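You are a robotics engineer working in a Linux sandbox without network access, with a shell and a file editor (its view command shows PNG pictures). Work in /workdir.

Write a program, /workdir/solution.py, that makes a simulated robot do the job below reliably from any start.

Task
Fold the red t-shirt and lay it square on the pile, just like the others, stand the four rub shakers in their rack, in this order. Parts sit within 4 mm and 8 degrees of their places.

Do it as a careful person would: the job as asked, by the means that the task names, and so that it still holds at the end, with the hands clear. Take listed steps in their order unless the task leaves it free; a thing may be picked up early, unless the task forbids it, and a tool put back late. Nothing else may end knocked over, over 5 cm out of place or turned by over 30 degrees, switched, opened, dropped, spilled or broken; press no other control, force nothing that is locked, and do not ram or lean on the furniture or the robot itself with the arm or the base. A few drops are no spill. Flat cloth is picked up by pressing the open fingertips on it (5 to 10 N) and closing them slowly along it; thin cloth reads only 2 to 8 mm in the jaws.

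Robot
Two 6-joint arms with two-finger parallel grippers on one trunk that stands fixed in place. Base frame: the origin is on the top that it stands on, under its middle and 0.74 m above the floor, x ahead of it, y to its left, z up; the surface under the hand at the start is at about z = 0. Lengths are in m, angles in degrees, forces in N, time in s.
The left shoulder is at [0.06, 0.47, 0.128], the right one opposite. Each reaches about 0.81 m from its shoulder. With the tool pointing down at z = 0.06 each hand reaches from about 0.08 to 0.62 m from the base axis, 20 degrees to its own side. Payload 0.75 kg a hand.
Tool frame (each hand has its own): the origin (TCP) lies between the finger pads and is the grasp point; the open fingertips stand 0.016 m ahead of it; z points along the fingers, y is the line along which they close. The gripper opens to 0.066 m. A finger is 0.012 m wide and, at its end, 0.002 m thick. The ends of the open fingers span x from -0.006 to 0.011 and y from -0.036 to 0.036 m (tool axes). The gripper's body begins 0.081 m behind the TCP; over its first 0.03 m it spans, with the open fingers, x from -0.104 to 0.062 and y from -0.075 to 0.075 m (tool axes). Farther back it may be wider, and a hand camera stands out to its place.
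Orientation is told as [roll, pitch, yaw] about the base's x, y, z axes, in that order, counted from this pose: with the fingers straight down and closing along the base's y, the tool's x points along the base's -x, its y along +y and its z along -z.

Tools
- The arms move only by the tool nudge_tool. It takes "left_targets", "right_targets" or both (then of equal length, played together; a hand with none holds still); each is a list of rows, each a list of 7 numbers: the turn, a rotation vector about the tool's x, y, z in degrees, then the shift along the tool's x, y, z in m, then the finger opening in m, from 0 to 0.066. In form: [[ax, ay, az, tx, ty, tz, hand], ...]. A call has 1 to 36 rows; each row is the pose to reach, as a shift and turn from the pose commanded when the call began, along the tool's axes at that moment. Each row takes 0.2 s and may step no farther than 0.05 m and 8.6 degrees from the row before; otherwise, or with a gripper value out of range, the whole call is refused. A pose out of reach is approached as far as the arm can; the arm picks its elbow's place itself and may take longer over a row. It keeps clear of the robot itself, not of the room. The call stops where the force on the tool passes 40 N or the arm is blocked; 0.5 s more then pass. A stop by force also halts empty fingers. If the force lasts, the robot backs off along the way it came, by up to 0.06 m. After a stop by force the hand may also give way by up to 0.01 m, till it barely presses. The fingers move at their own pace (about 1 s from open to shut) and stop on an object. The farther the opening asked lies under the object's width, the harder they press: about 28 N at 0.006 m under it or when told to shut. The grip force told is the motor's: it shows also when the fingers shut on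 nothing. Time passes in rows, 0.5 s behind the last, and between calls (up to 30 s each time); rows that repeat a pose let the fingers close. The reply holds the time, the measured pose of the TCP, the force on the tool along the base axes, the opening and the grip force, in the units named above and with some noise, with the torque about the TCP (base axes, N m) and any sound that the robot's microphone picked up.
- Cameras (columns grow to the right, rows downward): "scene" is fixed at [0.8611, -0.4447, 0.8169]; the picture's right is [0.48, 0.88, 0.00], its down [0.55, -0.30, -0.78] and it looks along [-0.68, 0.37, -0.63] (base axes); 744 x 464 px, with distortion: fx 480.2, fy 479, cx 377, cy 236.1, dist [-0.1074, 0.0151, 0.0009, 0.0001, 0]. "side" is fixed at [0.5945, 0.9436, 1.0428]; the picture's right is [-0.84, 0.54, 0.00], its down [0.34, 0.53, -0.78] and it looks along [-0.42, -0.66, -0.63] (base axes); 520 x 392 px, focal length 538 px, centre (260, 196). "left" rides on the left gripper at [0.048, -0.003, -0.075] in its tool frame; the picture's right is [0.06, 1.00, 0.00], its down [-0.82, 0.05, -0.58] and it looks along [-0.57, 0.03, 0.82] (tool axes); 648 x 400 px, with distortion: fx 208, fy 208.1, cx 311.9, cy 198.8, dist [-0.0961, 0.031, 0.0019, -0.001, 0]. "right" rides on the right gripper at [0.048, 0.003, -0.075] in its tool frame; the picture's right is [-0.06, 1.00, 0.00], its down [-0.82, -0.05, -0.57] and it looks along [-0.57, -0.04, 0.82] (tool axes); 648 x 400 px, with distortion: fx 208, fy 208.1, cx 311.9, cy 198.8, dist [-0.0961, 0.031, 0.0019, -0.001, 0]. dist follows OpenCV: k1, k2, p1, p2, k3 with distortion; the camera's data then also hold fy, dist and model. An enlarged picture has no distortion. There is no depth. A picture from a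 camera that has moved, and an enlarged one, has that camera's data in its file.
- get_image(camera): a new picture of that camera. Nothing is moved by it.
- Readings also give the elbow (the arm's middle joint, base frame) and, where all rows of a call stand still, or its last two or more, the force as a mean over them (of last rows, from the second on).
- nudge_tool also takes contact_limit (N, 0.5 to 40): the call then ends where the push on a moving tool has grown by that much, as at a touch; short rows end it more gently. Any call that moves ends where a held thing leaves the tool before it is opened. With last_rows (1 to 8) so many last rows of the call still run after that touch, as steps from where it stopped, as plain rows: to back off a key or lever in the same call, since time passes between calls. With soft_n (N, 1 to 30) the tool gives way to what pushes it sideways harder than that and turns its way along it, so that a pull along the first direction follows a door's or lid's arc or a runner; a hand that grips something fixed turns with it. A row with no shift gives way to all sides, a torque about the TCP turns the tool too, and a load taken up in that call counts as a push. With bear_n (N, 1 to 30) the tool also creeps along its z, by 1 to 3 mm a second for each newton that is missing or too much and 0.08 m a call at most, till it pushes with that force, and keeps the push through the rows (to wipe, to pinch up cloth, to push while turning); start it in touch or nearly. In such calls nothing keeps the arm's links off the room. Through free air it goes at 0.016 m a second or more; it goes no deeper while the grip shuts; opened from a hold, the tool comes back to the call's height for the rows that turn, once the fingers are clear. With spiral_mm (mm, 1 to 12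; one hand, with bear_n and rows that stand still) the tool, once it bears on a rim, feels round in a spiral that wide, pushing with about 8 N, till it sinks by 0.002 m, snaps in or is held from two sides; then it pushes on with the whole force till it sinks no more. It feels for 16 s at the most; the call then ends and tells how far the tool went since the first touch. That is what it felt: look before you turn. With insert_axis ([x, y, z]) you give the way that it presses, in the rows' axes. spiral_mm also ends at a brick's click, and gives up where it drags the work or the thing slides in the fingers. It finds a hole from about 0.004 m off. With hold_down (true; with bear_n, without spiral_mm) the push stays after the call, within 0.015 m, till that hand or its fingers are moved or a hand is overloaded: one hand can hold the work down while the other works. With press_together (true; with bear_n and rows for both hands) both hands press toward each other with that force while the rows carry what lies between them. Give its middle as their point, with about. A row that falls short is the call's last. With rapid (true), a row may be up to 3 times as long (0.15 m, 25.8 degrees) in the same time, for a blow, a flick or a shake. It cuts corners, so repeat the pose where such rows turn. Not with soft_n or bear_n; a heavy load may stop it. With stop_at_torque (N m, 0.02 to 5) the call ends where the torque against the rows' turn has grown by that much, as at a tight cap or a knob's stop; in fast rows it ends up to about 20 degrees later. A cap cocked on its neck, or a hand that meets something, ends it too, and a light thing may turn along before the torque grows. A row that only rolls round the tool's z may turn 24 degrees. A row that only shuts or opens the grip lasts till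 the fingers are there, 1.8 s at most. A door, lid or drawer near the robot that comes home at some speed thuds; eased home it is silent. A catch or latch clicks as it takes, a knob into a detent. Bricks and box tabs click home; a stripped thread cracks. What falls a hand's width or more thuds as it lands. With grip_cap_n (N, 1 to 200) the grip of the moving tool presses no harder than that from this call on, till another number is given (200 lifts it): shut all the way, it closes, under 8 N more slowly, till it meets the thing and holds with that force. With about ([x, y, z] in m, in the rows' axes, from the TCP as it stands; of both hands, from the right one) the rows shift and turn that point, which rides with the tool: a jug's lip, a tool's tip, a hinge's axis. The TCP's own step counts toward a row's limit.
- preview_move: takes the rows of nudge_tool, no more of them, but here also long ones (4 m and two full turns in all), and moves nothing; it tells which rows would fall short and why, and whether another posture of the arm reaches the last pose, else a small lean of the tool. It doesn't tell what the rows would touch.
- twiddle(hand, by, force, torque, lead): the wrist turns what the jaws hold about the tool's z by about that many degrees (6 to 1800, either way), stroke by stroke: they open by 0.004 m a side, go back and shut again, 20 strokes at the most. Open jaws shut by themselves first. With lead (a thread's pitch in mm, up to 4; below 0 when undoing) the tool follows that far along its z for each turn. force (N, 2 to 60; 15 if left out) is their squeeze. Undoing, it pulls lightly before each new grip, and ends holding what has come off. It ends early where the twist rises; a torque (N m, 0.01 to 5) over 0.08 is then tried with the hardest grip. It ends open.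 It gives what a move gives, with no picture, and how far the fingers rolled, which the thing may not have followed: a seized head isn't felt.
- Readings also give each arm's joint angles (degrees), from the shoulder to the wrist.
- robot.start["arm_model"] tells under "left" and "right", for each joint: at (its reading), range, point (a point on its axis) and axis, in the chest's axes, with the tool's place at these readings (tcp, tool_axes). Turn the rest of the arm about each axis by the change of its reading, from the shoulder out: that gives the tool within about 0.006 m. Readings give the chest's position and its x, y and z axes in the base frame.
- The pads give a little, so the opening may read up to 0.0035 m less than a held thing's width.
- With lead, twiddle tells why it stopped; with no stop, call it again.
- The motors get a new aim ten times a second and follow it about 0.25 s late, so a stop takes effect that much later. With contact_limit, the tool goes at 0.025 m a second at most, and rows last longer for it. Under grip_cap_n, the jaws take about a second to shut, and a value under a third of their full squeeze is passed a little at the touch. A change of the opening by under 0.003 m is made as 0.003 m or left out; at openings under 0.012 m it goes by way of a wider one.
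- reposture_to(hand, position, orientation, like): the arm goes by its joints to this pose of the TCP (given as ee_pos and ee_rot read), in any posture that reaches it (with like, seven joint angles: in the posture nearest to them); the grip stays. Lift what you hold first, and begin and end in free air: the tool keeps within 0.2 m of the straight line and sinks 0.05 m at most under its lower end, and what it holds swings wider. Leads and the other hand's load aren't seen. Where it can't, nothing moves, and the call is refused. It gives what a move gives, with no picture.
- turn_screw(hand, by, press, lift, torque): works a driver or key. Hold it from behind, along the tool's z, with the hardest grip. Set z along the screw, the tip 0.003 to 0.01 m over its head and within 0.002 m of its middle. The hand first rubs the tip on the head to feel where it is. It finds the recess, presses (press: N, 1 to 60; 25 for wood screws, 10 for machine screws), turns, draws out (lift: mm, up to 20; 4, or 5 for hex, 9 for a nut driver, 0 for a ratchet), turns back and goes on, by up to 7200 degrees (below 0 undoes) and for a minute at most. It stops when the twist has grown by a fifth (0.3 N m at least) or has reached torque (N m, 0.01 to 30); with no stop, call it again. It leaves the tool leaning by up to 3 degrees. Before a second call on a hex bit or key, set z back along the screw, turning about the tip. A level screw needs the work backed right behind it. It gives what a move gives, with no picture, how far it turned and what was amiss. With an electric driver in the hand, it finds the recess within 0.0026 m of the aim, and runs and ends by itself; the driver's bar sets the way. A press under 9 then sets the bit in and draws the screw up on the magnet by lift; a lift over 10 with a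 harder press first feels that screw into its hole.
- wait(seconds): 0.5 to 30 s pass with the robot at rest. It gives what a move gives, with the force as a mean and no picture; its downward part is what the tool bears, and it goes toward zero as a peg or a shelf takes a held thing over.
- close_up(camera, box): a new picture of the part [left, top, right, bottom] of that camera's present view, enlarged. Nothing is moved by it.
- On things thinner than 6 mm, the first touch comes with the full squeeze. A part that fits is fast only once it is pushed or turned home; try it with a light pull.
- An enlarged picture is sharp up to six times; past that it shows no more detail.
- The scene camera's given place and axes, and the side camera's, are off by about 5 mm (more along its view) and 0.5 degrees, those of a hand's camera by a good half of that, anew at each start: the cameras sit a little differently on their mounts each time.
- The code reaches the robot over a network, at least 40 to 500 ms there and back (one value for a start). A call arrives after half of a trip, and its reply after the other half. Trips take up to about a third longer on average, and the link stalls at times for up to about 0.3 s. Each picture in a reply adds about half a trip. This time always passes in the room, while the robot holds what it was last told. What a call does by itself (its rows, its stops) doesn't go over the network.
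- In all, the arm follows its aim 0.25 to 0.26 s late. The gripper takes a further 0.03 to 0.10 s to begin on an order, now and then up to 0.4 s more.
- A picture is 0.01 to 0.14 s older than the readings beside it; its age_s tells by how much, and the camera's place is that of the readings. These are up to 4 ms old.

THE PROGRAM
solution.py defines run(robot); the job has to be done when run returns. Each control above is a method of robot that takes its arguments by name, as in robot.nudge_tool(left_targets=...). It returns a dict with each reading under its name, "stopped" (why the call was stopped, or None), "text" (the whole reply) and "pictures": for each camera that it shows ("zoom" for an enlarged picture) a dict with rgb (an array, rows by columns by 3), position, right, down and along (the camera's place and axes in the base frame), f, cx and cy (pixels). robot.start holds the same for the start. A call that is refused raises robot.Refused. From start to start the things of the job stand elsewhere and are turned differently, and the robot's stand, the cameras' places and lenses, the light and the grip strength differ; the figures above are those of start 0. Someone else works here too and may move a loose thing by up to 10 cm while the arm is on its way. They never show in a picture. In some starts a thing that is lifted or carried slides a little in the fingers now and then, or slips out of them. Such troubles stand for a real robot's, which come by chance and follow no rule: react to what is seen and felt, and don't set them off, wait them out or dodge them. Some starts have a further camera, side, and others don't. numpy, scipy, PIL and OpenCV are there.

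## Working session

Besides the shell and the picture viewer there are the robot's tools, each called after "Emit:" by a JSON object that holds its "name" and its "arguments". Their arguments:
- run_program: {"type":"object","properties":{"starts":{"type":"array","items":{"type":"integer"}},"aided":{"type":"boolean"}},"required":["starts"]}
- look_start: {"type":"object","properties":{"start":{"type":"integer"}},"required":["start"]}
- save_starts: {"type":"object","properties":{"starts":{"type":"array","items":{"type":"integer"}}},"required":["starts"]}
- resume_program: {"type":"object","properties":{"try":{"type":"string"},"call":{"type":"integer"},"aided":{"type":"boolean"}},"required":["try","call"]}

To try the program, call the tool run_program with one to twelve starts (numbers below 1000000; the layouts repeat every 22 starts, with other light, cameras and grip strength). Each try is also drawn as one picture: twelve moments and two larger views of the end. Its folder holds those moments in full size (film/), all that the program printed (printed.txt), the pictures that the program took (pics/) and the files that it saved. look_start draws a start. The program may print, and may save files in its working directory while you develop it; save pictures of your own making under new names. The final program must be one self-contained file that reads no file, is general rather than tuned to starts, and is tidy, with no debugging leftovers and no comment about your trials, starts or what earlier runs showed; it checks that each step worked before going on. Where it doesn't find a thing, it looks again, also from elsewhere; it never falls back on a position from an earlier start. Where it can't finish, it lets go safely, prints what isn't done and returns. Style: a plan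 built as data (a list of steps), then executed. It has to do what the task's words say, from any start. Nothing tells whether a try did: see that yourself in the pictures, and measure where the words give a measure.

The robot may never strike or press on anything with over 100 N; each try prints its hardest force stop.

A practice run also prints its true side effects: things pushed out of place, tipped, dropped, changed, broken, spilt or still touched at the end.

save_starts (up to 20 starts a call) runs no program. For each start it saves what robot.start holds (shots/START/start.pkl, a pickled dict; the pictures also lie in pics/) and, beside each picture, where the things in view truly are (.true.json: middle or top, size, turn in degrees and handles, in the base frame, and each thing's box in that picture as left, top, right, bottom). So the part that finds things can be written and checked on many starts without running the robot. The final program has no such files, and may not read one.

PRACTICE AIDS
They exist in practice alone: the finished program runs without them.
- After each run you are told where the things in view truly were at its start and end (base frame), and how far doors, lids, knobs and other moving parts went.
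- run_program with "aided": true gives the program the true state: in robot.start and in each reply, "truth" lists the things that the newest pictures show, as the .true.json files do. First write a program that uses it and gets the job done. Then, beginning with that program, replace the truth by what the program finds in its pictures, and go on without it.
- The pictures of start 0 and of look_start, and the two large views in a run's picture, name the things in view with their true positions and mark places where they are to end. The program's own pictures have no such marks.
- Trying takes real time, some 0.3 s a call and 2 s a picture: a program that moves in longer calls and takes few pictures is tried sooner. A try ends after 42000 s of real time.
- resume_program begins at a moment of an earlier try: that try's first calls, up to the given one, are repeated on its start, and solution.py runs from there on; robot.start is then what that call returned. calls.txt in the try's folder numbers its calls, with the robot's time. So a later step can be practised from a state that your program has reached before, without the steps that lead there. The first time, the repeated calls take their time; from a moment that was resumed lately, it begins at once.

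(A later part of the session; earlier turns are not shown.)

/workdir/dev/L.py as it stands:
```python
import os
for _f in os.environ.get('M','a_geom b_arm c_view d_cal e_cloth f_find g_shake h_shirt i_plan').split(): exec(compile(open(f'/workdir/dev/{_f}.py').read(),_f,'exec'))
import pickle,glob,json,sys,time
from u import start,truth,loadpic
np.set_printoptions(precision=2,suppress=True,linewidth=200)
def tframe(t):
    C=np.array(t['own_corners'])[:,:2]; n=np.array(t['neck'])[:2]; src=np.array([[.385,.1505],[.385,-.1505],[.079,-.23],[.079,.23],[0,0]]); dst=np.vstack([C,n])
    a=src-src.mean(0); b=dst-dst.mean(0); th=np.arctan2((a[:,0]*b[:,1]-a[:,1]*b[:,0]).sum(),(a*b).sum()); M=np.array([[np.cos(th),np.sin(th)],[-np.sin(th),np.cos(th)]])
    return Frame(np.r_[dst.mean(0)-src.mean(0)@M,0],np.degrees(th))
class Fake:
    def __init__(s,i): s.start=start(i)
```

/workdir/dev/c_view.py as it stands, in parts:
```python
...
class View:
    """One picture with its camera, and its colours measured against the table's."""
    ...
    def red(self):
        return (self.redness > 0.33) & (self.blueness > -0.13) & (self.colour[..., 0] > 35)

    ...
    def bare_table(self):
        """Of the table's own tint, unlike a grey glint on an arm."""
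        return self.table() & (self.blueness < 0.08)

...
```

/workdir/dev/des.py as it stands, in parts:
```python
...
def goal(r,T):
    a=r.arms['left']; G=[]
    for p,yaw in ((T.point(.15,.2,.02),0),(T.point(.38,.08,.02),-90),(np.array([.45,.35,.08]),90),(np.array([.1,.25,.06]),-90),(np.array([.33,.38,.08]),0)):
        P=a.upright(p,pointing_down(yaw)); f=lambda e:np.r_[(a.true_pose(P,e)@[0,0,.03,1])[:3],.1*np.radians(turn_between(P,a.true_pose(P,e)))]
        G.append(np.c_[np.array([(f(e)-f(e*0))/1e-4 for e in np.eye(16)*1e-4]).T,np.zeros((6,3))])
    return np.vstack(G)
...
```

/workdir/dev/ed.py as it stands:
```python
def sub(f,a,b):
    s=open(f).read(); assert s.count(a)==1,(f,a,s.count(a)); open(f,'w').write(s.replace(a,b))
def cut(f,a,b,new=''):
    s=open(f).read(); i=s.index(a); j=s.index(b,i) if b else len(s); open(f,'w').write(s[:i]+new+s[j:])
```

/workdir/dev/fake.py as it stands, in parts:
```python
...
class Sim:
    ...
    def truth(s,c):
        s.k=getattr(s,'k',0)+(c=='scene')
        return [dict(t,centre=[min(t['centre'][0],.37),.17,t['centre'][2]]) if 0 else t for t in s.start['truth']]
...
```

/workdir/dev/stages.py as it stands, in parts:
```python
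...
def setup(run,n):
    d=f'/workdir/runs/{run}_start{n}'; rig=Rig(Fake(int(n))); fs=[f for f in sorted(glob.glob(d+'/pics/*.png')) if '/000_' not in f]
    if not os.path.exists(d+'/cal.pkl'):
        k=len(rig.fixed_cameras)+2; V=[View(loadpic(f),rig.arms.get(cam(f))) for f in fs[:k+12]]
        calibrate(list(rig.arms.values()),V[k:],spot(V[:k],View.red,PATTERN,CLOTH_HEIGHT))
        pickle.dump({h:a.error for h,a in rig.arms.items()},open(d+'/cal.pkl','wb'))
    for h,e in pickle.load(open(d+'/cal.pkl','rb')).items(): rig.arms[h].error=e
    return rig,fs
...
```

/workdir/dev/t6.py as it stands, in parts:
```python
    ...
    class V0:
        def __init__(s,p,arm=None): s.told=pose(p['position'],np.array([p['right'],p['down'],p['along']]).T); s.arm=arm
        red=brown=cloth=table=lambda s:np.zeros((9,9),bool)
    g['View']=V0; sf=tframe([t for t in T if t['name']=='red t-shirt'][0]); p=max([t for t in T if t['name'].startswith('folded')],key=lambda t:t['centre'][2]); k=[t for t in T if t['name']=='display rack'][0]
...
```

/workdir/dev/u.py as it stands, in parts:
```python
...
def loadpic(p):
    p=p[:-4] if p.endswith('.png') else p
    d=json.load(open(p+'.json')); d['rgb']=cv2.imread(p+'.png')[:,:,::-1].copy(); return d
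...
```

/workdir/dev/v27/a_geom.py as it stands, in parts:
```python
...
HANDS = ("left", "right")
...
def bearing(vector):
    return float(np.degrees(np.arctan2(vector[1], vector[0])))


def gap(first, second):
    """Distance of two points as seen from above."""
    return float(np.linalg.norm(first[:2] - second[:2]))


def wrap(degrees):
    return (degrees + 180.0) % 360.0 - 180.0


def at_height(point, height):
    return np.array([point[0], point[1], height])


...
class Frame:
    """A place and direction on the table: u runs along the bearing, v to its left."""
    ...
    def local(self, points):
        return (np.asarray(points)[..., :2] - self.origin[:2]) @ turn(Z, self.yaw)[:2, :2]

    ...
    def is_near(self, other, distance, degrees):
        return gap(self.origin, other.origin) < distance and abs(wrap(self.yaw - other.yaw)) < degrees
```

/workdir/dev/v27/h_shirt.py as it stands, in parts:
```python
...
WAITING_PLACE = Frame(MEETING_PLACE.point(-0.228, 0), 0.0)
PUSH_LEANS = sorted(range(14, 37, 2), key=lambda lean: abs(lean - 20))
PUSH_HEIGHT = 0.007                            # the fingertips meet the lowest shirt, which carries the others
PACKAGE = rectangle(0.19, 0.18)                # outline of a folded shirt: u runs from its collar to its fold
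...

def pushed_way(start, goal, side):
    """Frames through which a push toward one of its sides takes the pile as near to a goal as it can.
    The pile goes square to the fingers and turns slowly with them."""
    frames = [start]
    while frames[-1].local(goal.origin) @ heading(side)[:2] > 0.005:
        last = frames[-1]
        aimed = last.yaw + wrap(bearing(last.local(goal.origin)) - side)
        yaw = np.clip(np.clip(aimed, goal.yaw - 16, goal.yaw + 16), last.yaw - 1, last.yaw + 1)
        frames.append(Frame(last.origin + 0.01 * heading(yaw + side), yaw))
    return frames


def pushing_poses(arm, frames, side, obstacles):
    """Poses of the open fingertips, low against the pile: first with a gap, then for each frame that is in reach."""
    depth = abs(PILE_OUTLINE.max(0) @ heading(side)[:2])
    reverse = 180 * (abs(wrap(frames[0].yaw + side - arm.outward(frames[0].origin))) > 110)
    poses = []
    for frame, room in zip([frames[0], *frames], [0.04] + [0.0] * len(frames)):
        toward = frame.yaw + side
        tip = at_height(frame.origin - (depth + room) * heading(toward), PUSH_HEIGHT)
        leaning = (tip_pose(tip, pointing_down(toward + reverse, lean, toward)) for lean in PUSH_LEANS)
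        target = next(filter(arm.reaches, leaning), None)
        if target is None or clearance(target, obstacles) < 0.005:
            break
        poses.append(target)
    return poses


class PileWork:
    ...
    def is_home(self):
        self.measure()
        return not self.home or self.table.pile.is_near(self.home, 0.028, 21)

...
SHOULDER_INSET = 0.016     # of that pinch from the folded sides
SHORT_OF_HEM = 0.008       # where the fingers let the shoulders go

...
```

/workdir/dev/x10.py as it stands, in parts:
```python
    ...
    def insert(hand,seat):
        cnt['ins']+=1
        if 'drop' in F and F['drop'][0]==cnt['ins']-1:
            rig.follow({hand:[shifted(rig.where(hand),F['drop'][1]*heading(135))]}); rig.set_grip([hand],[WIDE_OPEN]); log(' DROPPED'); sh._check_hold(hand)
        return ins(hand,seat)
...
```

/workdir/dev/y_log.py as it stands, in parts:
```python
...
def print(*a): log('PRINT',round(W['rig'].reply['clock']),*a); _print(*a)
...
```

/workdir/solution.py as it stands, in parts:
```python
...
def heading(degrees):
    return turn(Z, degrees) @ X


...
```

```bash
cd /workdir/dev; cat > t40.py <<'EOF'
from L import *
import stages
rng=np.random.default_rng(0); G=pushing_poses.__globals__
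rigs=[stages.setup('024',str(n))[0] for n in range(52,64)]
obs=np.array([[0,0,.05,1.],[.06,.47,.085,.2],[.06,-.47,.085,.2]])
for name,leans in (('14-36',range(14,37,2)),('8-46',range(8,47,2))):
    G['PUSH_LEANS']=sorted(leans,key=lambda l:abs(l-20)); out=[]
    for n in range(22):
        t=max([t for t in truth(n) if t['name'].startswith('folded')],key=lambda t:t['centre'][2]); home=Frame(at_height(t['centre'],0)+[.004,0,0],t['yaw']-90); tops=0; cnt=[]; ln=[]
        for rep in range(12):
            rig=rigs[rep]; pile=Frame(np.array([.418,.04,0])+np.r_[rng.normal(0,.006,2),0],rng.normal(1,2.5)); k=0
            while not pile.is_near(home,.028,21) and k<9:
                k+=1; P=[]
                for hand,side in product(HANDS,(0,90,180,270)):
                    fr=pushed_way(pile,home,side); po=pushing_poses(rig.arms[hand],fr,side,obs)
                    if len(po)>2: P.append((hand,po,fr[len(po)-2]))
                if not P: tops+=1; break
                h,po,e=min(P,key=lambda p:gap(p[2].origin,home.origin)); ln.append(min(np.degrees(np.arccos(-p[2,2])) for p in po))
                pile=Frame(e.origin+np.r_[rng.normal(0,.005,2),0]+[.004,-.003,0],e.yaw+rng.normal(0,2))
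            cnt.append(k)
        out.append(f'{n}({home.origin[0]:.2f},{home.origin[1]:.2f},{home.yaw:.0f}):T{tops} n{np.mean(cnt):.1f}/{max(cnt)} l{min(ln):.0f}')
    print(name,'  '.join(out),flush=True)
EOF
time python3 -W ignore t40.py
```

```text
14-36 0(0.36,0.30,-17):T3 n3.2/5 l14  1(0.40,0.42,16):T0 n2.0/2 l14  2(0.39,0.35,-9):T2 n2.0/2 l14  3(0.40,0.28,14):T3 n2.1/3 l14  4(0.37,0.39,-22):T8 n3.8/7 l14  5(0.40,0.38,10):T0 n2.0/2 l14  6(0.39,0.41,-8):T0 n2.1/3 l14  7(0.39,0.31,-6):T1 n2.1/3 l14  8(0.40,0.30,7):T2 n2.2/3 l16  9(0.40,0.42,1):T2 n2.0/2 l16  10(0.38,0.26,-1):T6 n2.3/4 l14  11(0.39,0.40,11):T1 n2.0/2 l14  12(0.38,0.29,7):T6 n2.2/3 l14  13(0.41,0.36,1):T1 n2.1/3 l14  14(0.41,0.28,2):T2 n2.1/3 l14  15(0.40,0.41,-4):T0 n2.1/3 l14  16(0.38,0.32,-1):T2 n2.5/4 l14  17(0.41,0.29,10):T2 n2.0/2 l16  18(0.34,0.26,-4):T3 n2.9/4 l14  19(0.42,0.43,1):T0 n2.1/3 l14  20(0.32,0.30,2):T4 n3.1/5 l14  21(0.37,0.28,-9):T2 n2.8/4 l14
8-46 0(0.36,0.30,-17):T0 n3.0/3 l8  1(0.40,0.42,16):T0 n2.0/2 l20  2(0.39,0.35,-9):T0 n2.0/2 l20  3(0.40,0.28,14):T0 n2.0/2 l16  4(0.37,0.39,-22):T0 n3.0/3 l8  5(0.40,0.38,10):T0 n2.0/2 l18  6(0.39,0.41,-8):T0 n2.0/2 l20  7(0.39,0.31,-6):T0 n2.0/2 l10  8(0.40,0.30,7):T0 n2.0/2 l16  9(0.40,0.42,1):T0 n2.0/2 l20  10(0.38,0.26,-1):T0 n1.7/2 l16  11(0.39,0.40,11):T0 n2.0/2 l18  12(0.38,0.29,7):T0 n2.0/2 l10  13(0.41,0.36,1):T0 n2.0/2 l14  14(0.41,0.28,2):T0 n2.0/2 l16  15(0.40,0.41,-4):T0 n2.0/2 l20  16(0.38,0.32,-1):T0 n2.0/2 l18  17(0.41,0.29,10):T0 n2.0/2 l20  18(0.34,0.26,-4):T0 n3.0/3 l12  19(0.42,0.43,1):T0 n2.0/2 l20  20(0.32,0.30,2):T0 n3.1/4 l8  21(0.37,0.28,-9):T0 n2.8/3 l18
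real	1m13.291s
user	1m13.265s
sys	0m0.180s
```

```bash
cd /workdir/dev; cat > /tmp/e.py <<'EOF'
import sys; sys.path.insert(0,'.')
from ed import *
f='h_shirt.py'
sub(f,'range(14, 37, 2)','range(8, 47, 2)')
sub(f,'heading(toward), PUSH_HEIGHT)','heading(toward), PUSH_HEIGHT + room / 4)')
sub(f,'"""Poses of the open fingertips, low against the pile: first with a gap, then for each frame that is in reach."""',
 '"""Poses of the open fingertips: first raised and with a gap, then low against the pile in each frame in reach."""')
sub(f,'SHORT_OF_HEM = 0.008 ','SHORT_OF_HEM = 0.011 ')
EOF
python3 /tmp/e.py; ./mkf; awk 'length>120' ../solution.py; python3 -W ignore t6.py 0 4 10 18 20 2>&1 | tail -20; python3 -W ignore t40.py | tail -1; mkdir -p v28; cp [a-i]_*.py v28/
```

```text
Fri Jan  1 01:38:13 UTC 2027
Traceback (most recent call last):
  File "/workdir/dev/t6.py", line 45, in <module>
    r.nudge_tool=nt; t0=time.time(); g['run'](r)
                                     ~~~~~~~~^^^
  File "sol", line 1736, in run
  File "/workdir/dev/t6.py", line 28, in new
    def new(*a,**k): f(*a); return old(*a,**k)
                                   ~~~^^^^^^^^
  File "sol", line 1709, in execute
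  File "/workdir/dev/t6.py", line 28, in new
    def new(*a,**k): f(*a); return old(*a,**k)
                                   ~~~^^^^^^^^
  File "sol", line 1590, in fold_side
  File "sol", line 1604, in _fold_over
  File "sol", line 1560, in _move_cloth
  File "sol", line 745, in pinch
  File "sol", line 731, in approach_cloth
AttributeError: 'V0' object has no attribute 'bare_table'
8-46 0(0.36,0.30,-17):T0 n3.0/3 l8  1(0.40,0.42,16):T0 n2.0/2 l18  2(0.39,0.35,-9):T0 n2.2/4 l20  3(0.40,0.28,14):T0 n1.9/2 l16  4(0.37,0.39,-22):T1 n3.3/7 l8  5(0.40,0.38,10):T0 n2.0/2 l16  6(0.39,0.41,-8):T0 n2.0/2 l16  7(0.39,0.31,-6):T0 n2.0/2 l12  8(0.40,0.30,7):T0 n2.0/2 l16  9(0.40,0.42,1):T0 n2.0/2 l18  10(0.38,0.26,-1):T0 n1.7/2 l12  11(0.39,0.40,11):T0 n2.0/2 l18  12(0.38,0.29,7):T0 n2.0/2 l10  13(0.41,0.36,1):T0 n2.0/2 l20  14(0.41,0.28,2):T0 n1.9/2 l18  15(0.40,0.41,-4):T0 n2.0/2 l18  16(0.38,0.32,-1):T0 n2.0/2 l16  17(0.41,0.29,10):T0 n2.0/2 l20  18(0.34,0.26,-4):T0 n2.9/3 l14  19(0.42,0.43,1):T0 n2.0/2 l20  20(0.32,0.30,2):T0 n3.0/3 l8  21(0.37,0.28,-9):T0 n2.7/3 l14
```

```bash
cd /workdir/dev; sed -i 's/red=brown=cloth=table=/red=brown=cloth=table=bare_table=/' t6.py; python3 -W ignore t6.py 0 4 10 18 20 2>&1 | tail; cat > t41.py <<'EOF'
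from L import *
import stages
rng=np.random.default_rng(1)
rigs=[stages.setup('024',str(n))[0] for n in range(52,64)]
obs=np.array([[0,0,.05,1.],[.06,.47,.085,.2],[.06,-.47,.085,.2]])
for n in (0,4,20,2,21,18):
        t=max([t for t in truth(n) if t['name'].startswith('folded')],key=lambda t:t['centre'][2]); home=Frame(at_height(t['centre'],0)+[.004,0,0],t['yaw']-90); cnt=[]
        for rep in range(48):
            rig=rigs[rep%12]; pile=Frame(np.array([.418,.04,0])+np.r_[rng.normal(0,.006,2),0],rng.normal(1,2.5)); k=0; H=[]; top=0
            while not pile.is_near(home,.028,float(sys.argv[1])) and k<9:
                k+=1; P=[]
                for hand,side in product(HANDS,(0,90,180,270)):
                    fr=pushed_way(pile,home,side); po=pushing_poses(rig.arms[hand],fr,side,obs)
                    if len(po)>2: P.append((hand,po,fr[len(po)-2],side))
                if not P: top=1; break
                h,po,e,s=min(P,key=lambda p:gap(p[2].origin,home.origin))
                pile=Frame(e.origin+np.r_[rng.normal(0,.005,2),0]+[.004,-.003,0],e.yaw+rng.normal(0,2)); H.append((h[0],s,*(pile.origin[:2]*1000).round().astype(int).tolist(),round(pile.yaw)))
            if top or k>4: print(n,home.origin,home.yaw,'TOP'*top,H)
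            cnt.append(k)
        print(n,np.bincount(cnt),flush=True)
EOF
python3 -W ignore t41.py 25
```

```text
0 235 calls 457 s; sep 0.136 push [[124, -236, 17], [67, -34, 16], [8, -47, 10], [0, 2, 10]] 7 {}
4 244 calls 481 s; sep 0.136 push [[164, -307, 22], [101, -96, 16], [68, 19, 16], [0, 0, 16]] 7 {'stand the shakers in the rack': ((0.01), 'l', [0.06, 0.47, 0.08, 0.2])}
10 255 calls 476 s; sep 0.136 push [[32, -220, 1], [4, -23, 10]] 9 {}
18 246 calls 481 s; sep 0.136 push [[81, -218, 4], [40, -33, 16], [29, 6, 16], [0, -2, 13]] 8 {"fold the shirt's right side in": ((0.005), 'r', [0.27, -0.36, 0.05, 0.03]), 'fold the shirt in half': ((0.01), 'l', [0.0, 0.0, 0.05, 1.0])}
20 255 calls 497 s; sep 0.136 push [[84, -259, -2], [63, -91, 15], [36, 5, 16], [-3, -4, 12]] 8 {'fold the shirt in half': ((-0.001), 'l', [0.0, 0.0, 0.05, 1.0])}
0 [ 0  0  0 46  2]
4 [0.37 0.39 0.  ] -22.0 TOP [('r', 90, 452, 240, -11), ('l', 90, 467, 376, -12), ('l', 270, 467, 362, -16)]
4 [0.37 0.39 0.  ] -22.0 TOP [('r', 90, 448, 222, -10), ('l', 90, 473, 370, -6), ('l', 90, 473, 380, -3)]
4 [0.37 0.39 0.  ] -22.0 TOP [('r', 90, 452, 236, -4), ('l', 90, 468, 368, -5), ('l', 90, 470, 379, -8), ('l', 270, 473, 362, -10), ('l', 90, 476, 363, -7), ('l', 90, 475, 365, -5), ('l', 90, 485, 375, -5)]
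4 [0.37 0.39 0.  ] -22.0 TOP [('r', 90, 450, 233, -5), ('l', 90, 474, 374, -6)]
4 [0.37 0.39 0.  ] -22.0 TOP [('r', 90, 445, 249, -5), ('l', 90, 467, 372, -8)]
4 [0.37 0.39 0.  ] -22.0 TOP [('r', 90, 448, 240, -7), ('l', 90, 471, 375, -8)]
4 [0.37 0.39 0.  ] -22.0 TOP [('r', 90, 441, 240, -5), ('l', 90, 469, 381, -7), ('l', 270, 479, 367, -9)]
4 [ 0  0  0 43  4  0  0  0  1]
20 [ 0  0  3 44  1]
2 [ 0  0 48]
21 [ 0  0 18 30]
18 [ 0  0  4 44]
```

```bash
cd /workdir/dev; cat > /tmp/e.py <<'EOF'
import sys; sys.path.insert(0,'.')
from ed import *
f='h_shirt.py'
cut(f,'def pushed_way(','def pushing_poses(','''def pushed_way(start, goal, side):
    """Frames through which a push toward one of its sides takes the pile as near to a goal as it can.
    The pile goes square to the fingers and turns slowly with them, in good time to end about like the goal."""
    frames = [start]
    while (ahead := frames[-1].local(goal.origin) @ heading(side)[:2]) > 0.005:
        last, slack = frames[-1], PUSH_SLANT + 80 * ahead
        aimed = np.clip(last.yaw + wrap(bearing(last.local(goal.origin)) - side), -PUSH_SLANT, PUSH_SLANT)
        yaw = np.clip(np.clip(aimed, goal.yaw - slack, goal.yaw + slack), last.yaw - 1, last.yaw + 1)
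        frames.append(Frame(last.origin + 0.01 * heading(yaw + side), yaw))
    return frames


''')
sub(f,'''PUSH_HEIGHT =''','''PUSH_SLANT = 14                                # the pile is turned this far at most to steer it
PUSH_HEIGHT =''')
sub(f,'0.028, 21)','0.028, 23)')
EOF
python3 /tmp/e.py; sed -i 's/for n in (0,4,20,2,21,18)/for n in range(22)/; s/range(48)/range(36)/; s/            cnt.append(k)/            cnt.append(k); E.append([*(home.local(pile.origin)*1000),pile.yaw-home.yaw,max(h[2] for h in H)])/; s/cnt=\[\]/cnt=[]; E=[]/; s/print(n,np.bincount(cnt),flush=True)/print(n,np.bincount(cnt),np.mean(E,0).round(),np.abs(E).max(0).round(),flush=True)/' t41.py; time python3 -W ignore t41.py 23
```

```text
0 [ 0  0  1 35] [  7.  -2.  12. 405.] [ 26.  15.  18. 431.]
1 [ 0  0 36] [  3.  -4. -11. 412.] [ 12.  14.  17. 421.]
2 [ 0  0 36] [  6.  -2.  14. 408.] [ 17.  11.  23. 416.]
3 [ 0  0 36] [  5.  -4.  -6. 407.] [ 20.  18.  14. 420.]
4 [ 0  0  4 32] [  6.  -2.  13. 408.] [ 26.  19.  18. 424.]
5 [ 0  0 36] [  3.  -3.  -4. 411.] [ 15.  15.  14. 426.]
6 [ 0  0 36] [  4.  -2.  13. 409.] [ 12.  12.  17. 423.]
7 [ 0  0 36] [  6.  -2.  13. 406.] [ 16.  14.  19. 421.]
8 [ 0  0 36] [  7.  -3.   1. 406.] [ 23.  17.  10. 417.]
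9 [ 0  0 36] [  5.  -4.   4. 415.] [ 19.  18.  11. 436.]
10 [ 0  9 24  3] [  8.  -7.  12. 397.] [ 26.  28.  18. 429.]
11 [ 0  0 36] [  3.  -4.  -4. 407.] [ 11.  19.   9. 418.]
12 [ 0  0 36] [  6.  -2.   4. 399.] [ 17.  15.   9. 411.]
13 [ 0  0 36] [  3.  -3.   4. 415.] [ 20.  23.  14. 425.]
14 [ 0  2 34] [  7.  -4.   1. 416.] [ 19.  26.  10. 427.]
15 [ 0  0 36] [  4.  -1.   8. 414.] [ 16.  17.  15. 428.]
16 [ 0  0 35  1] [  7.  -3.  13. 400.] [ 26.  16.  18. 422.]
17 [ 0  0 36] [  5.  -3.  -2. 415.] [ 15.  15.  14. 422.]
18 [ 0  0  6 30] [  7.  -4.  13. 392.] [ 26.  16.  21. 423.]
19 [ 0  0 36] [  5.  -3.   1. 424.] [ 14.  18.   5. 432.]
20 [ 0  0  0 36] [  5.  -9.   8. 392.] [ 19.  21.  15. 413.]
21 [ 0  0 24 12] [ 13.  -2.  14. 395.] [ 27.  19.  19. 420.]
real	1m54.667s
user	1m54.609s
sys	0m0.208s
```

```bash
cd /workdir/dev; ./mkf; awk 'length>120' ../solution.py; python3 -W ignore t6.py 0 4 10 18 20 21 2>&1 | tail; cp [a-i]_*.py v28/; md5sum ../solution.py
```

```text
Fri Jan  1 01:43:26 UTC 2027
0 235 calls 456 s; sep 0.136 push [[124, -236, 17], [37, -24, 18], [28, 5, 15], [-1, -2, 12]] 7 {}
4 241 calls 470 s; sep 0.136 push [[164, -307, 22], [63, -112, 25], [23, 1, 15]] 7 {'stand the shakers in the rack': ((0.01), 'l', [0.06, 0.47, 0.08, 0.2])}
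10 255 calls 476 s; sep 0.136 push [[32, -220, 1], [4, -23, 10]] 9 {}
18 242 calls 471 s; sep 0.136 push [[81, -218, 4], [38, -33, 18], [27, 5, 15]] 8 {"fold the shirt's right side in": ((0.005), 'r', [0.27, -0.36, 0.05, 0.03]), 'fold the shirt in half': ((0.01), 'l', [0.0, 0.0, 0.05, 1.0])}
20 254 calls 496 s; sep 0.136 push [[84, -259, -2], [60, -71, 12], [44, 7, 12], [4, 0, 8]] 8 {'fold the shirt in half': ((-0.001), 'l', [0.0, 0.0, 0.05, 1.0])}
21 245 calls 476 s; sep 0.136 push [[80, -234, 9], [16, -35, 18], [5, 4, 15]] 8 {}
8464cd72e4bae89a685abebc22f53821  ../solution.py
```

Emit:
{"name": "run_program", "arguments": {"starts": [76,77,78,79,80,81,82,83,84,85,86,92]}}

```text
start 76: the program ran to its end; ended at 626 s after 432 calls; force stops 0; side effects: none; picture: runs/029_start76/film.png
truly, at the start (base frame, m): red t-shirt middle [0.305, -0.05, 0.002], its own corners (two of the hem, then the upper outer ends) [[0.505, 0.107, 0.002], [0.515, -0.194, 0.003], [0.212, -0.284, 0.003], [0.196, 0.176, 0.003]], the middle of its top edge [0.125, -0.057, 0.002], 100% lying open; rub shaker middle [0.17, -0.343, 0.046], turned 8.0 degrees; rub shaker middle [0.23, -0.533, 0.046], turned -8.0 degrees; rub shaker middle [0.06, 0.234, 0.046], turned 178.0 degrees; rub shaker middle [0.137, 0.217, 0.046], turned -145.0 degrees; folded red t-shirt middle [0.377, 0.261, 0.051], turned 89.0 degrees; folded red t-shirt middle [0.382, 0.261, 0.03], turned 90.0 degrees; folded red t-shirt middle [0.376, 0.267, 0.01], turned 88.0 degrees; display rack middle [0.36, -0.395, 0.014], turned 90.0 degrees
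truly, at the end (base frame, m): red t-shirt middle [0.382, 0.28, 0.074], its own corners (two of the hem, then the upper outer ends) [[0.312, 0.256, 0.071], [0.31, 0.293, 0.071], [0.375, 0.322, 0.07], [0.375, 0.264, 0.068]], the middle of its top edge [0.285, 0.266, 0.063], 29% lying open; rub shaker middle [0.317, -0.435, 0.058], turned -35.0 degrees; rub shaker middle [0.397, -0.435, 0.058], turned 19.0 degrees; rub shaker middle [0.318, -0.356, 0.058], turned 176.0 degrees; rub shaker middle [0.397, -0.355, 0.058], turned -158.0 degrees; display rack middle [0.358, -0.395, 0.014], turned 90.0 degrees; folded red t-shirt middle [0.368, 0.27, 0.051], turned 102.0 degrees; folded red t-shirt middle [0.374, 0.268, 0.03], turned 103.0 degrees; folded red t-shirt middle [0.368, 0.268, 0.01], turned 101.0 degrees

start 77: the program ran to its end; ended at 675 s after 367 calls; force stops 0; side effects: none; picture: runs/029_start77/film.png
truly, at the start (base frame, m): red t-shirt middle [0.322, 0.047, 0.002], its own corners (two of the hem, then the upper outer ends) [[0.516, 0.212, 0.002], [0.538, -0.089, 0.002], [0.238, -0.19, 0.003], [0.205, 0.269, 0.003]], the middle of its top edge [0.143, 0.033, 0.002], 100% lying open; rub shaker middle [0.223, -0.428, 0.046], turned 159.0 degrees; rub shaker middle [0.187, -0.272, 0.046], turned -45.0 degrees; rub shaker middle [0.103, 0.311, 0.046], turned 71.0 degrees; rub shaker middle [0.185, 0.342, 0.046], turned -56.0 degrees; display rack middle [0.36, -0.295, 0.014], turned 90.0 degrees; folded red t-shirt middle [0.385, 0.394, 0.051], turned 101.0 degrees; folded red t-shirt middle [0.392, 0.392, 0.03], turned 103.0 degrees; folded red t-shirt middle [0.384, 0.396, 0.01], turned 100.0 degrees
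truly, at the end (base frame, m): red t-shirt middle [0.402, 0.402, 0.073], its own corners (two of the hem, then the upper outer ends) [[0.338, 0.365, 0.071], [0.326, 0.424, 0.073], [0.374, 0.424, 0.066], [0.352, 0.426, 0.079]], the middle of its top edge [0.299, 0.394, 0.063], 30% lying open; rub shaker middle [0.396, -0.336, 0.058], turned 167.0 degrees; rub shaker middle [0.316, -0.337, 0.058], turned -74.0 degrees; rub shaker middle [0.396, -0.257, 0.058], turned 86.0 degrees; rub shaker middle [0.316, -0.256, 0.058], turned -115.0 degrees; folded red t-shirt middle [0.394, 0.4, 0.051], turned 97.0 degrees; folded red t-shirt middle [0.399, 0.398, 0.03], turned 98.0 degrees; folded red t-shirt middle [0.392, 0.399, 0.01], turned 96.0 degrees; display rack middle [0.357, -0.296, 0.014], turned 90.0 degrees

start 78: the program ran to its end; ended at 566 s after 365 calls; force stops 0; side effects: none; picture: runs/029_start78/film.png
truly, at the start (base frame, m): red t-shirt middle [0.25, -0.054, 0.002], its own corners (two of the hem, then the upper outer ends) [[0.456, 0.096, 0.002], [0.454, -0.205, 0.003], [0.147, -0.282, 0.003], [0.15, 0.176, 0.003]], the middle of its top edge [0.07, -0.054, 0.002], 100% lying open; rub shaker middle [0.202, -0.437, 0.046], turned 94.0 degrees; rub shaker middle [0.105, -0.219, 0.047], turned -83.0 degrees; rub shaker middle [0.186, 0.236, 0.046], turned 40.0 degrees; rub shaker middle [0.089, 0.309, 0.046], turned 3.0 degrees; display rack middle [0.36, -0.395, 0.014], turned 90.0 degrees; folded red t-shirt middle [0.38, 0.289, 0.051], turned 97.0 degrees; folded red t-shirt middle [0.385, 0.286, 0.03], turned 99.0 degrees; folded red t-shirt middle [0.378, 0.291, 0.01], turned 96.0 degrees
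truly, at the end (base frame, m): red t-shirt middle [0.411, 0.289, 0.072], its own corners (two of the hem, then the upper outer ends) [[0.337, 0.23, 0.071], [0.332, 0.313, 0.071], [0.369, 0.254, 0.066], [0.364, 0.306, 0.072]], the middle of its top edge [0.311, 0.277, 0.063], 30% lying open; rub shaker middle [0.397, -0.434, 0.058], turned 75.0 degrees; rub shaker middle [0.316, -0.435, 0.058], turned -153.0 degrees; rub shaker middle [0.397, -0.355, 0.058], turned 12.0 degrees; rub shaker middle [0.318, -0.354, 0.058], turned 11.0 degrees; display rack middle [0.358, -0.395, 0.014], turned 90.0 degrees; folded red t-shirt middle [0.398, 0.292, 0.051], turned 97.0 degrees; folded red t-shirt middle [0.403, 0.288, 0.03], turned 99.0 degrees; folded red t-shirt middle [0.397, 0.289, 0.01], turned 97.0 degrees

start 79: the program ran to its end; ended at 545 s after 362 calls; force stops 0; side effects: none; picture: runs/029_start79/film.png
truly, at the start (base frame, m): red t-shirt middle [0.305, 0.05, 0.002], its own corners (two of the hem, then the upper outer ends) [[0.505, 0.207, 0.002], [0.515, -0.094, 0.003], [0.212, -0.184, 0.003], [0.196, 0.276, 0.003]], the middle of its top edge [0.125, 0.043, 0.002], 100% lying open; rub shaker middle [0.159, -0.35, 0.046], turned 138.0 degrees; rub shaker middle [0.108, -0.192, 0.046], turned -15.0 degrees; rub shaker middle [0.322, 0.53, 0.046], turned -139.0 degrees; rub shaker middle [0.082, 0.305, 0.046], turned -93.0 degrees; folded red t-shirt middle [0.401, 0.364, 0.051], turned 91.0 degrees; folded red t-shirt middle [0.407, 0.363, 0.03], turned 92.0 degrees; display rack middle [0.36, -0.295, 0.014], turned 90.0 degrees; folded red t-shirt middle [0.4, 0.369, 0.01], turned 89.0 degrees
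truly, at the end (base frame, m): red t-shirt middle [0.423, 0.377, 0.074], its own corners (two of the hem, then the upper outer ends) [[0.341, 0.337, 0.071], [0.332, 0.384, 0.072], [0.413, 0.407, 0.078], [0.384, 0.402, 0.086]], the middle of its top edge [0.329, 0.37, 0.069], 28% lying open; rub shaker middle [0.399, -0.332, 0.058], turned 112.0 degrees; rub shaker middle [0.319, -0.333, 0.058], turned -69.0 degrees; rub shaker middle [0.318, -0.255, 0.058], turned 149.0 degrees; rub shaker middle [0.399, -0.252, 0.058], turned -73.0 degrees; folded red t-shirt middle [0.415, 0.369, 0.051], turned 99.0 degrees; folded red t-shirt middle [0.421, 0.367, 0.03], turned 100.0 degrees; folded red t-shirt middle [0.414, 0.366, 0.01], turned 99.0 degrees; display rack middle [0.36, -0.294, 0.014], turned 90.0 degrees

start 80: the program ran to its end; ended at 595 s after 374 calls; force stops 0; side effects: none; picture: runs/029_start80/film.png
truly, at the start (base frame, m): red t-shirt middle [0.305, -0.05, 0.002], its own corners (two of the hem, then the upper outer ends) [[0.505, 0.108, 0.002], [0.515, -0.194, 0.003], [0.212, -0.284, 0.003], [0.196, 0.176, 0.003]], the middle of its top edge [0.125, -0.056, 0.002], 100% lying open; rub shaker middle [0.232, -0.478, 0.046], turned 170.0 degrees; rub shaker middle [0.157, -0.369, 0.046], turned -166.0 degrees; rub shaker middle [0.212, 0.449, 0.046], turned 123.0 degrees; rub shaker middle [0.121, 0.278, 0.046], turned -7.0 degrees; display rack middle [0.36, -0.395, 0.014], turned 90.0 degrees; folded red t-shirt middle [0.404, 0.277, 0.051], turned 92.0 degrees; folded red t-shirt middle [0.409, 0.275, 0.03], turned 93.0 degrees; folded red t-shirt middle [0.403, 0.282, 0.01], turned 90.0 degrees
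truly, at the end (base frame, m): red t-shirt middle [0.436, 0.285, 0.073], its own corners (two of the hem, then the upper outer ends) [[0.362, 0.277, 0.071], [0.366, 0.313, 0.077], [0.428, 0.34, 0.07], [0.386, 0.272, 0.07]], the middle of its top edge [0.339, 0.283, 0.063], 31% lying open; rub shaker middle [0.398, -0.435, 0.058], turned 169.0 degrees; rub shaker middle [0.317, -0.434, 0.058], turned 157.0 degrees; rub shaker middle [0.32, -0.353, 0.058], turned 83.0 degrees; rub shaker middle [0.399, -0.353, 0.058], turned -35.0 degrees; display rack middle [0.359, -0.395, 0.014], turned 89.0 degrees; folded red t-shirt middle [0.427, 0.286, 0.051], turned 89.0 degrees; folded red t-shirt middle [0.43, 0.282, 0.03], turned 91.0 degrees; folded red t-shirt middle [0.423, 0.284, 0.01], turned 90.0 degrees

start 81: the program ran to its end; ended at 648 s after 440 calls; force stops 0; side effects: none; picture: runs/029_start81/film.png
truly, at the start (base frame, m): red t-shirt middle [0.305, 0.05, 0.002], its own corners (two of the hem, then the upper outer ends) [[0.505, 0.207, 0.002], [0.515, -0.094, 0.003], [0.212, -0.184, 0.003], [0.196, 0.276, 0.003]], the middle of its top edge [0.125, 0.043, 0.002], 100% lying open; rub shaker middle [0.221, -0.342, 0.046], turned 5.0 degrees; rub shaker middle [0.133, -0.249, 0.046], turned -148.0 degrees; rub shaker middle [0.204, 0.322, 0.046], turned 81.0 degrees; rub shaker middle [0.232, 0.501, 0.046], turned 19.0 degrees; display rack middle [0.36, -0.295, 0.014], turned 90.0 degrees; folded red t-shirt middle [0.397, 0.41, 0.051], turned 86.0 degrees; folded red t-shirt middle [0.403, 0.41, 0.03], turned 87.0 degrees; folded red t-shirt middle [0.398, 0.416, 0.01], turned 85.0 degrees
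truly, at the end (base frame, m): red t-shirt middle [0.422, 0.426, 0.072], its own corners (two of the hem, then the upper outer ends) [[0.348, 0.393, 0.071], [0.346, 0.439, 0.072], [0.372, 0.423, 0.068], [0.38, 0.438, 0.079]], the middle of its top edge [0.327, 0.416, 0.063], 30% lying open; rub shaker middle [0.398, -0.336, 0.058], turned -12.0 degrees; rub shaker middle [0.318, -0.337, 0.058], turned 169.0 degrees; rub shaker middle [0.318, -0.257, 0.058], turned -93.0 degrees; rub shaker middle [0.399, -0.257, 0.058], turned -115.0 degrees; folded red t-shirt middle [0.416, 0.415, 0.051], turned 99.0 degrees; folded red t-shirt middle [0.422, 0.413, 0.03], turned 100.0 degrees; folded red t-shirt middle [0.414, 0.413, 0.01], turned 99.0 degrees; display rack middle [0.359, -0.296, 0.014], turned 90.0 degrees
stand the shakers out of the way: the hand has no hold of its shaker

start 82: the program ran to its end; ended at 659 s after 375 calls; force stops 0; side effects: none; picture: runs/029_start82/film.png
truly, at the start (base frame, m): red t-shirt middle [0.305, -0.05, 0.002], its own corners (two of the hem, then the upper outer ends) [[0.505, 0.107, 0.002], [0.515, -0.194, 0.003], [0.212, -0.284, 0.003], [0.196, 0.176, 0.003]], the middle of its top edge [0.125, -0.057, 0.002], 100% lying open; rub shaker middle [0.397, -0.524, 0.046], turned 91.0 degrees; rub shaker middle [0.113, -0.26, 0.046], turned -47.0 degrees; rub shaker middle [0.061, 0.276, 0.046], turned 166.0 degrees; rub shaker middle [0.18, 0.357, 0.046], turned -170.0 degrees; display rack middle [0.36, -0.395, 0.014], turned 90.0 degrees; folded red t-shirt middle [0.373, 0.321, 0.051], turned 89.0 degrees; folded red t-shirt middle [0.378, 0.321, 0.03], turned 91.0 degrees; folded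 red t-shirt middle [0.372, 0.327, 0.01], turned 88.0 degrees
truly, at the end (base frame, m): red t-shirt middle [0.406, 0.332, 0.072], its own corners (two of the hem, then the upper outer ends) [[0.339, 0.29, 0.07], [0.33, 0.345, 0.075], [0.365, 0.314, 0.066], [0.35, 0.332, 0.072]], the middle of its top edge [0.306, 0.314, 0.063], 31% lying open; rub shaker middle [0.316, -0.435, 0.058], turned 138.0 degrees; rub shaker middle [0.395, -0.435, 0.058], turned -117.0 degrees; rub shaker middle [0.395, -0.357, 0.058], turned 161.0 degrees; rub shaker middle [0.316, -0.355, 0.058], turned 162.0 degrees; folded red t-shirt middle [0.395, 0.335, 0.051], turned 101.0 degrees; display rack middle [0.357, -0.396, 0.014], turned 90.0 degrees; folded red t-shirt middle [0.401, 0.333, 0.03], turned 102.0 degrees; folded red t-shirt middle [0.393, 0.333, 0.01], turned 101.0 degrees

start 83: the program ran to its end; ended at 559 s after 402 calls; force stops 0; side effects: none; picture: runs/029_start83/film.png
truly, at the start (base frame, m): red t-shirt middle [0.275, -0.052, 0.002], its own corners (two of the hem, then the upper outer ends) [[0.478, 0.102, 0.002], [0.483, -0.199, 0.003], [0.178, -0.284, 0.003], [0.17, 0.176, 0.003]], the middle of its top edge [0.095, -0.055, 0.002], 100% lying open; rub shaker middle [0.228, -0.348, 0.046], turned -76.0 degrees; rub shaker middle [0.108, -0.318, 0.046], turned 121.0 degrees; rub shaker middle [0.117, 0.21, 0.046], turned -90.0 degrees; rub shaker middle [0.207, 0.338, 0.046], turned -19.0 degrees; display rack middle [0.36, -0.395, 0.014], turned 90.0 degrees; folded red t-shirt middle [0.401, 0.294, 0.051], turned 100.0 degrees; folded red t-shirt middle [0.407, 0.292, 0.03], turned 101.0 degrees; folded red t-shirt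 middle [0.399, 0.296, 0.01], turned 99.0 degrees
truly, at the end (base frame, m): red t-shirt middle [0.428, 0.297, 0.073], its own corners (two of the hem, then the upper outer ends) [[0.353, 0.272, 0.07], [0.344, 0.302, 0.071], [0.383, 0.271, 0.07], [0.404, 0.332, 0.075]], the middle of its top edge [0.329, 0.296, 0.068], 29% lying open; rub shaker middle [0.316, -0.435, 0.058], turned -107.0 degrees; rub shaker middle [0.396, -0.436, 0.058], turned 54.0 degrees; rub shaker middle [0.397, -0.355, 0.058], turned -112.0 degrees; rub shaker middle [0.317, -0.356, 0.058], turned -81.0 degrees; display rack middle [0.357, -0.395, 0.014], turned 89.0 degrees; folded red t-shirt middle [0.419, 0.298, 0.051], turned 92.0 degrees; folded red t-shirt middle [0.424, 0.297, 0.03], turned 93.0 degrees; folded red t-shirt middle [0.417, 0.3, 0.01], turned 91.0 degrees

start 84: the program ran to its end; ended at 728 s after 423 calls; force stops 0; side effects: none; picture: runs/029_start84/film.png
truly, at the start (base frame, m): red t-shirt middle [0.276, -0.057, 0.002], its own corners (two of the hem, then the upper outer ends) [[0.476, 0.1, 0.002], [0.486, -0.201, 0.003], [0.183, -0.291, 0.003], [0.168, 0.17, 0.003]], the middle of its top edge [0.096, -0.063, 0.002], 100% lying open; rub shaker middle [0.137, -0.35, 0.046], turned 130.0 degrees; rub shaker middle [0.25, -0.544, 0.046], turned -95.0 degrees; rub shaker middle [0.113, 0.246, 0.046], turned -54.0 degrees; rub shaker middle [-0.007, 0.289, 0.046], turned 51.0 degrees; folded red t-shirt middle [0.339, 0.263, 0.051], turned 86.0 degrees; display rack middle [0.31, -0.395, 0.014], turned 90.0 degrees; folded red t-shirt middle [0.345, 0.263, 0.03], turned 87.0 degrees; folded red t-shirt middle [0.339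, 0.269, 0.01], turned 84.0 degrees
truly, at the end (base frame, m): red t-shirt middle [0.342, 0.28, 0.071], its own corners (two of the hem, then the upper outer ends) [[0.271, 0.236, 0.071], [0.261, 0.294, 0.073], [0.303, 0.258, 0.066], [0.284, 0.281, 0.069]], the middle of its top edge [0.245, 0.277, 0.063], 31% lying open; rub shaker middle [0.346, -0.436, 0.058], turned 78.0 degrees; rub shaker middle [0.267, -0.436, 0.058], turned -63.0 degrees; rub shaker middle [0.267, -0.355, 0.058], turned -73.0 degrees; rub shaker middle [0.347, -0.355, 0.058], turned 70.0 degrees; display rack middle [0.308, -0.395, 0.014], turned 90.0 degrees; folded red t-shirt middle [0.332, 0.272, 0.051], turned 99.0 degrees; folded red t-shirt middle [0.338, 0.27, 0.03], turned 100.0 degrees; folded red t-shirt middle [0.332, 0.272, 0.01], turned 98.0 degrees

start 85: the program ran to its end; ended at 472 s after 351 calls; force stops 0; side effects: none; picture: runs/029_start85/film.png
truly, at the start (base frame, m): red t-shirt middle [0.27, 0.044, 0.002], its own corners (two of the hem, then the upper outer ends) [[0.465, 0.207, 0.002], [0.485, -0.093, 0.002], [0.185, -0.193, 0.003], [0.154, 0.267, 0.003]], the middle of its top edge [0.091, 0.032, 0.002], 100% lying open; rub shaker middle [0.209, -0.367, 0.046], turned 169.0 degrees; rub shaker middle [0.208, -0.271, 0.046], turned 74.0 degrees; rub shaker middle [0.086, 0.314, 0.046], turned -86.0 degrees; rub shaker middle [0.226, 0.466, 0.046], turned 28.0 degrees; display rack middle [0.36, -0.295, 0.014], turned 90.0 degrees; folded red t-shirt middle [0.412, 0.427, 0.051], turned 91.0 degrees; folded red t-shirt middle [0.418, 0.427, 0.03], turned 92.0 degrees; folded red t-shirt middle [0.411, 0.433, 0.01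], turned 89.0 degrees
truly, at the end (base frame, m): red t-shirt middle [0.191, 0.05, 0.013], its own corners (two of the hem, then the upper outer ends) [[0.118, 0.012, 0.01], [0.127, 0.063, 0.009], [0.17, 0.079, 0.009], [0.183, 0.084, 0.016]], the middle of its top edge [0.103, 0.061, 0.004], 28% lying open; rub shaker middle [0.209, -0.367, 0.046], turned 169.0 degrees; rub shaker middle [0.147, -0.302, 0.046], turned 82.0 degrees; rub shaker middle [0.221, 0.575, 0.046], turned 29.0 degrees; rub shaker middle [0.226, 0.466, 0.046], turned 28.0 degrees; folded red t-shirt middle [0.418, 0.436, 0.051], turned 91.0 degrees; folded red t-shirt middle [0.423, 0.435, 0.03], turned 93.0 degrees; folded red t-shirt middle [0.415, 0.434, 0.01], turned 92.0 degrees; display rack middle [0.36, -0.295, 0.014], turned 90.0 degrees
a pinch got no hold of the cloth; looking again
lay the shirt on the pile: the shirt or the pile has been moved
lay the shirt on the pile: the shirt or the pile has been moved
lay the shirt on the pile: the shirt or the pile has been moved
lay the shirt on the pile: the shirt or the pile has been moved
lay the shirt on the pile: the shirt or the pile has been moved
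lay the shirt on the pile: the shirt or the pile has been moved
lay the shirt on the pile: the shirt or the pile has been moved
Not done: lay the shirt on the pile
Not done: stand the shakers in the rack

start 86: the program ran to its end; ended at 673 s after 390 calls; force stops 0; side effects: none; picture: runs/029_start86/film.png
truly, at the start (base frame, m): red t-shirt middle [0.255, -0.05, 0.002], its own corners (two of the hem, then the upper outer ends) [[0.455, 0.108, 0.002], [0.465, -0.194, 0.003], [0.162, -0.284, 0.003], [0.146, 0.176, 0.003]], the middle of its top edge [0.075, -0.056, 0.002], 100% lying open; rub shaker middle [0.038, -0.332, 0.046], turned 63.0 degrees; rub shaker middle [0.073, -0.253, 0.046], turned -136.0 degrees; rub shaker middle [0.033, 0.16, 0.046], turned -104.0 degrees; rub shaker middle [0.069, 0.27, 0.046], turned -106.0 degrees; display rack middle [0.31, -0.395, 0.014], turned 90.0 degrees; folded red t-shirt middle [0.312, 0.296, 0.051], turned 92.0 degrees; folded red t-shirt middle [0.318, 0.295, 0.03], turned 93.0 degrees; folded red t-shirt middle [0.311, 0.302, 0.01], turned 91.0 degrees
truly, at the end (base frame, m): red t-shirt middle [0.309, 0.294, 0.072], its own corners (two of the hem, then the upper outer ends) [[0.247, 0.263, 0.07], [0.231, 0.306, 0.071], [0.255, 0.286, 0.076], [0.26, 0.28, 0.067]], the middle of its top edge [0.21, 0.286, 0.063], 31% lying open; rub shaker middle [0.349, -0.434, 0.058], turned -29.0 degrees; rub shaker middle [0.268, -0.436, 0.058], turned 146.0 degrees; rub shaker middle [0.268, -0.356, 0.058], turned -135.0 degrees; rub shaker middle [0.348, -0.356, 0.058], turned -115.0 degrees; display rack middle [0.309, -0.395, 0.014], turned 90.0 degrees; folded red t-shirt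 middle [0.303, 0.308, 0.051], turned 98.0 degrees; folded red t-shirt middle [0.308, 0.3, 0.03], turned 99.0 degrees; folded red t-shirt middle [0.303, 0.301, 0.01], turned 97.0 degrees
Not neat: an edge of the shirt lies 0.030 m from the pile's

start 92: the program ran to its end; ended at 504 s after 367 calls; force stops 0; side effects: none; picture: runs/029_start92/film.png
truly, at the start (base frame, m): red t-shirt middle [0.279, 0.039, 0.002], its own corners (two of the hem, then the upper outer ends) [[0.479, 0.196, 0.002], [0.489, -0.105, 0.002], [0.185, -0.194, 0.003], [0.171, 0.266, 0.003]], the middle of its top edge [0.099, 0.033, 0.002], 100% lying open; rub shaker middle [0.111, -0.325, 0.046], turned 63.0 degrees; rub shaker middle [0.219, -0.252, 0.046], turned -172.0 degrees; rub shaker middle [0.244, 0.577, 0.046], turned -36.0 degrees; rub shaker middle [0.191, 0.43, 0.046], turned -39.0 degrees; display rack middle [0.36, -0.295, 0.014], turned 90.0 degrees; folded red t-shirt middle [0.368, 0.386, 0.051], turned 68.0 degrees; folded red t-shirt middle [0.377, 0.384, 0.03], turned 69.0 degrees; folded red t-shirt middle [0.373, 0.392, 0.01], turned 67.0 degrees
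truly, at the end (base frame, m): red t-shirt middle [0.376, 0.413, 0.072], its own corners (two of the hem, then the upper outer ends) [[0.303, 0.42, 0.074], [0.309, 0.462, 0.074], [0.375, 0.467, 0.07], [0.329, 0.419, 0.072]], the middle of its top edge [0.281, 0.429, 0.065], 31% lying open; rub shaker middle [0.398, -0.335, 0.058], turned 14.0 degrees; rub shaker middle [0.318, -0.334, 0.058], turned 163.0 degrees; rub shaker middle [0.32, -0.256, 0.058], turned -146.0 degrees; rub shaker middle [0.397, -0.255, 0.058], turned -86.0 degrees; folded red t-shirt middle [0.36, 0.403, 0.051], turned 81.0 degrees; folded red t-shirt middle [0.366, 0.403, 0.03], turned 82.0 degrees; folded red t-shirt middle [0.361, 0.406, 0.01], turned 81.0 degrees; display rack middle [0.359, -0.295, 0.014], turned 90.0 degrees
```

```bash
cd /workdir; cd dev; cat > t34.py <<'EOF'
from L import *
d=f'/workdir/runs/{sys.argv[1]}'
fs=sorted(f for f in glob.glob(d+'/pics/*.png') if '/000_' not in f); num=lambda f:int(os.path.basename(f).split('_')[0]); best=(0,)
for f,g in zip(fs,fs[1:]):
    if f.endswith('scene.png') and g.endswith('scene.png') and 2<=num(g)-num(f)<=3:
        a,b=View(loadpic(f)),View(loadpic(g)); c1=a.red()&b.bare_table(); c2=a.bare_table()&b.red()
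        e=[cv2.erode(c.astype(np.uint8),np.ones((3,3))).sum() for c in (c1,c2)]; s=sum(e)/(.03*a.red().sum()+20); print(num(f),e,a.red().sum(),round(s,2))
        if s>best[0]: best=(s,a,b,c1,c2)
_,a,b,c1,c2=best
A,B=a.rgb[...,::-1].copy(),b.rgb[...,::-1].copy()
C=B.copy(); C[c1]=(0,255,0); C[c2]=(255,0,0)
cv2.imwrite('/tmp/a.png',np.vstack([np.hstack([A,B]),np.hstack([C,cv2.cvtColor(b.bare_table().astype(np.uint8)*255,cv2.COLOR_GRAY2BGR)])]))
EOF
python3 -W ignore t34.py 029_start85
```

```text
97 [np.uint64(0), np.uint64(66)] 20778 0.1
112 [np.uint64(0), np.uint64(0)] 16944 0.0
131 [np.uint64(0), np.uint64(0)] 17388 0.0
149 [np.uint64(0), np.uint64(0)] 14768 0.0
169 [np.uint64(0), np.uint64(1)] 13449 0.0
184 [np.uint64(0), np.uint64(0)] 13756 0.0
204 [np.uint64(0), np.uint64(0)] 8811 0.0
219 [np.uint64(0), np.uint64(0)] 7424 0.0
232 [np.uint64(0), np.uint64(163)] 4552 1.04
250 [np.uint64(0), np.uint64(289)] 4674 1.8
268 [np.uint64(0), np.uint64(309)] 4625 1.95
286 [np.uint64(0), np.uint64(243)] 4632 1.53
304 [np.uint64(0), np.uint64(350)] 4647 2.2
322 [np.uint64(0), np.uint64(249)] 4645 1.56
340 [np.uint64(0), np.uint64(285)] 4661 1.78
362 [np.uint64(0), np.uint64(0)] 8116 0.0
370 [np.uint64(0), np.uint64(0)] 5475 0.0
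```

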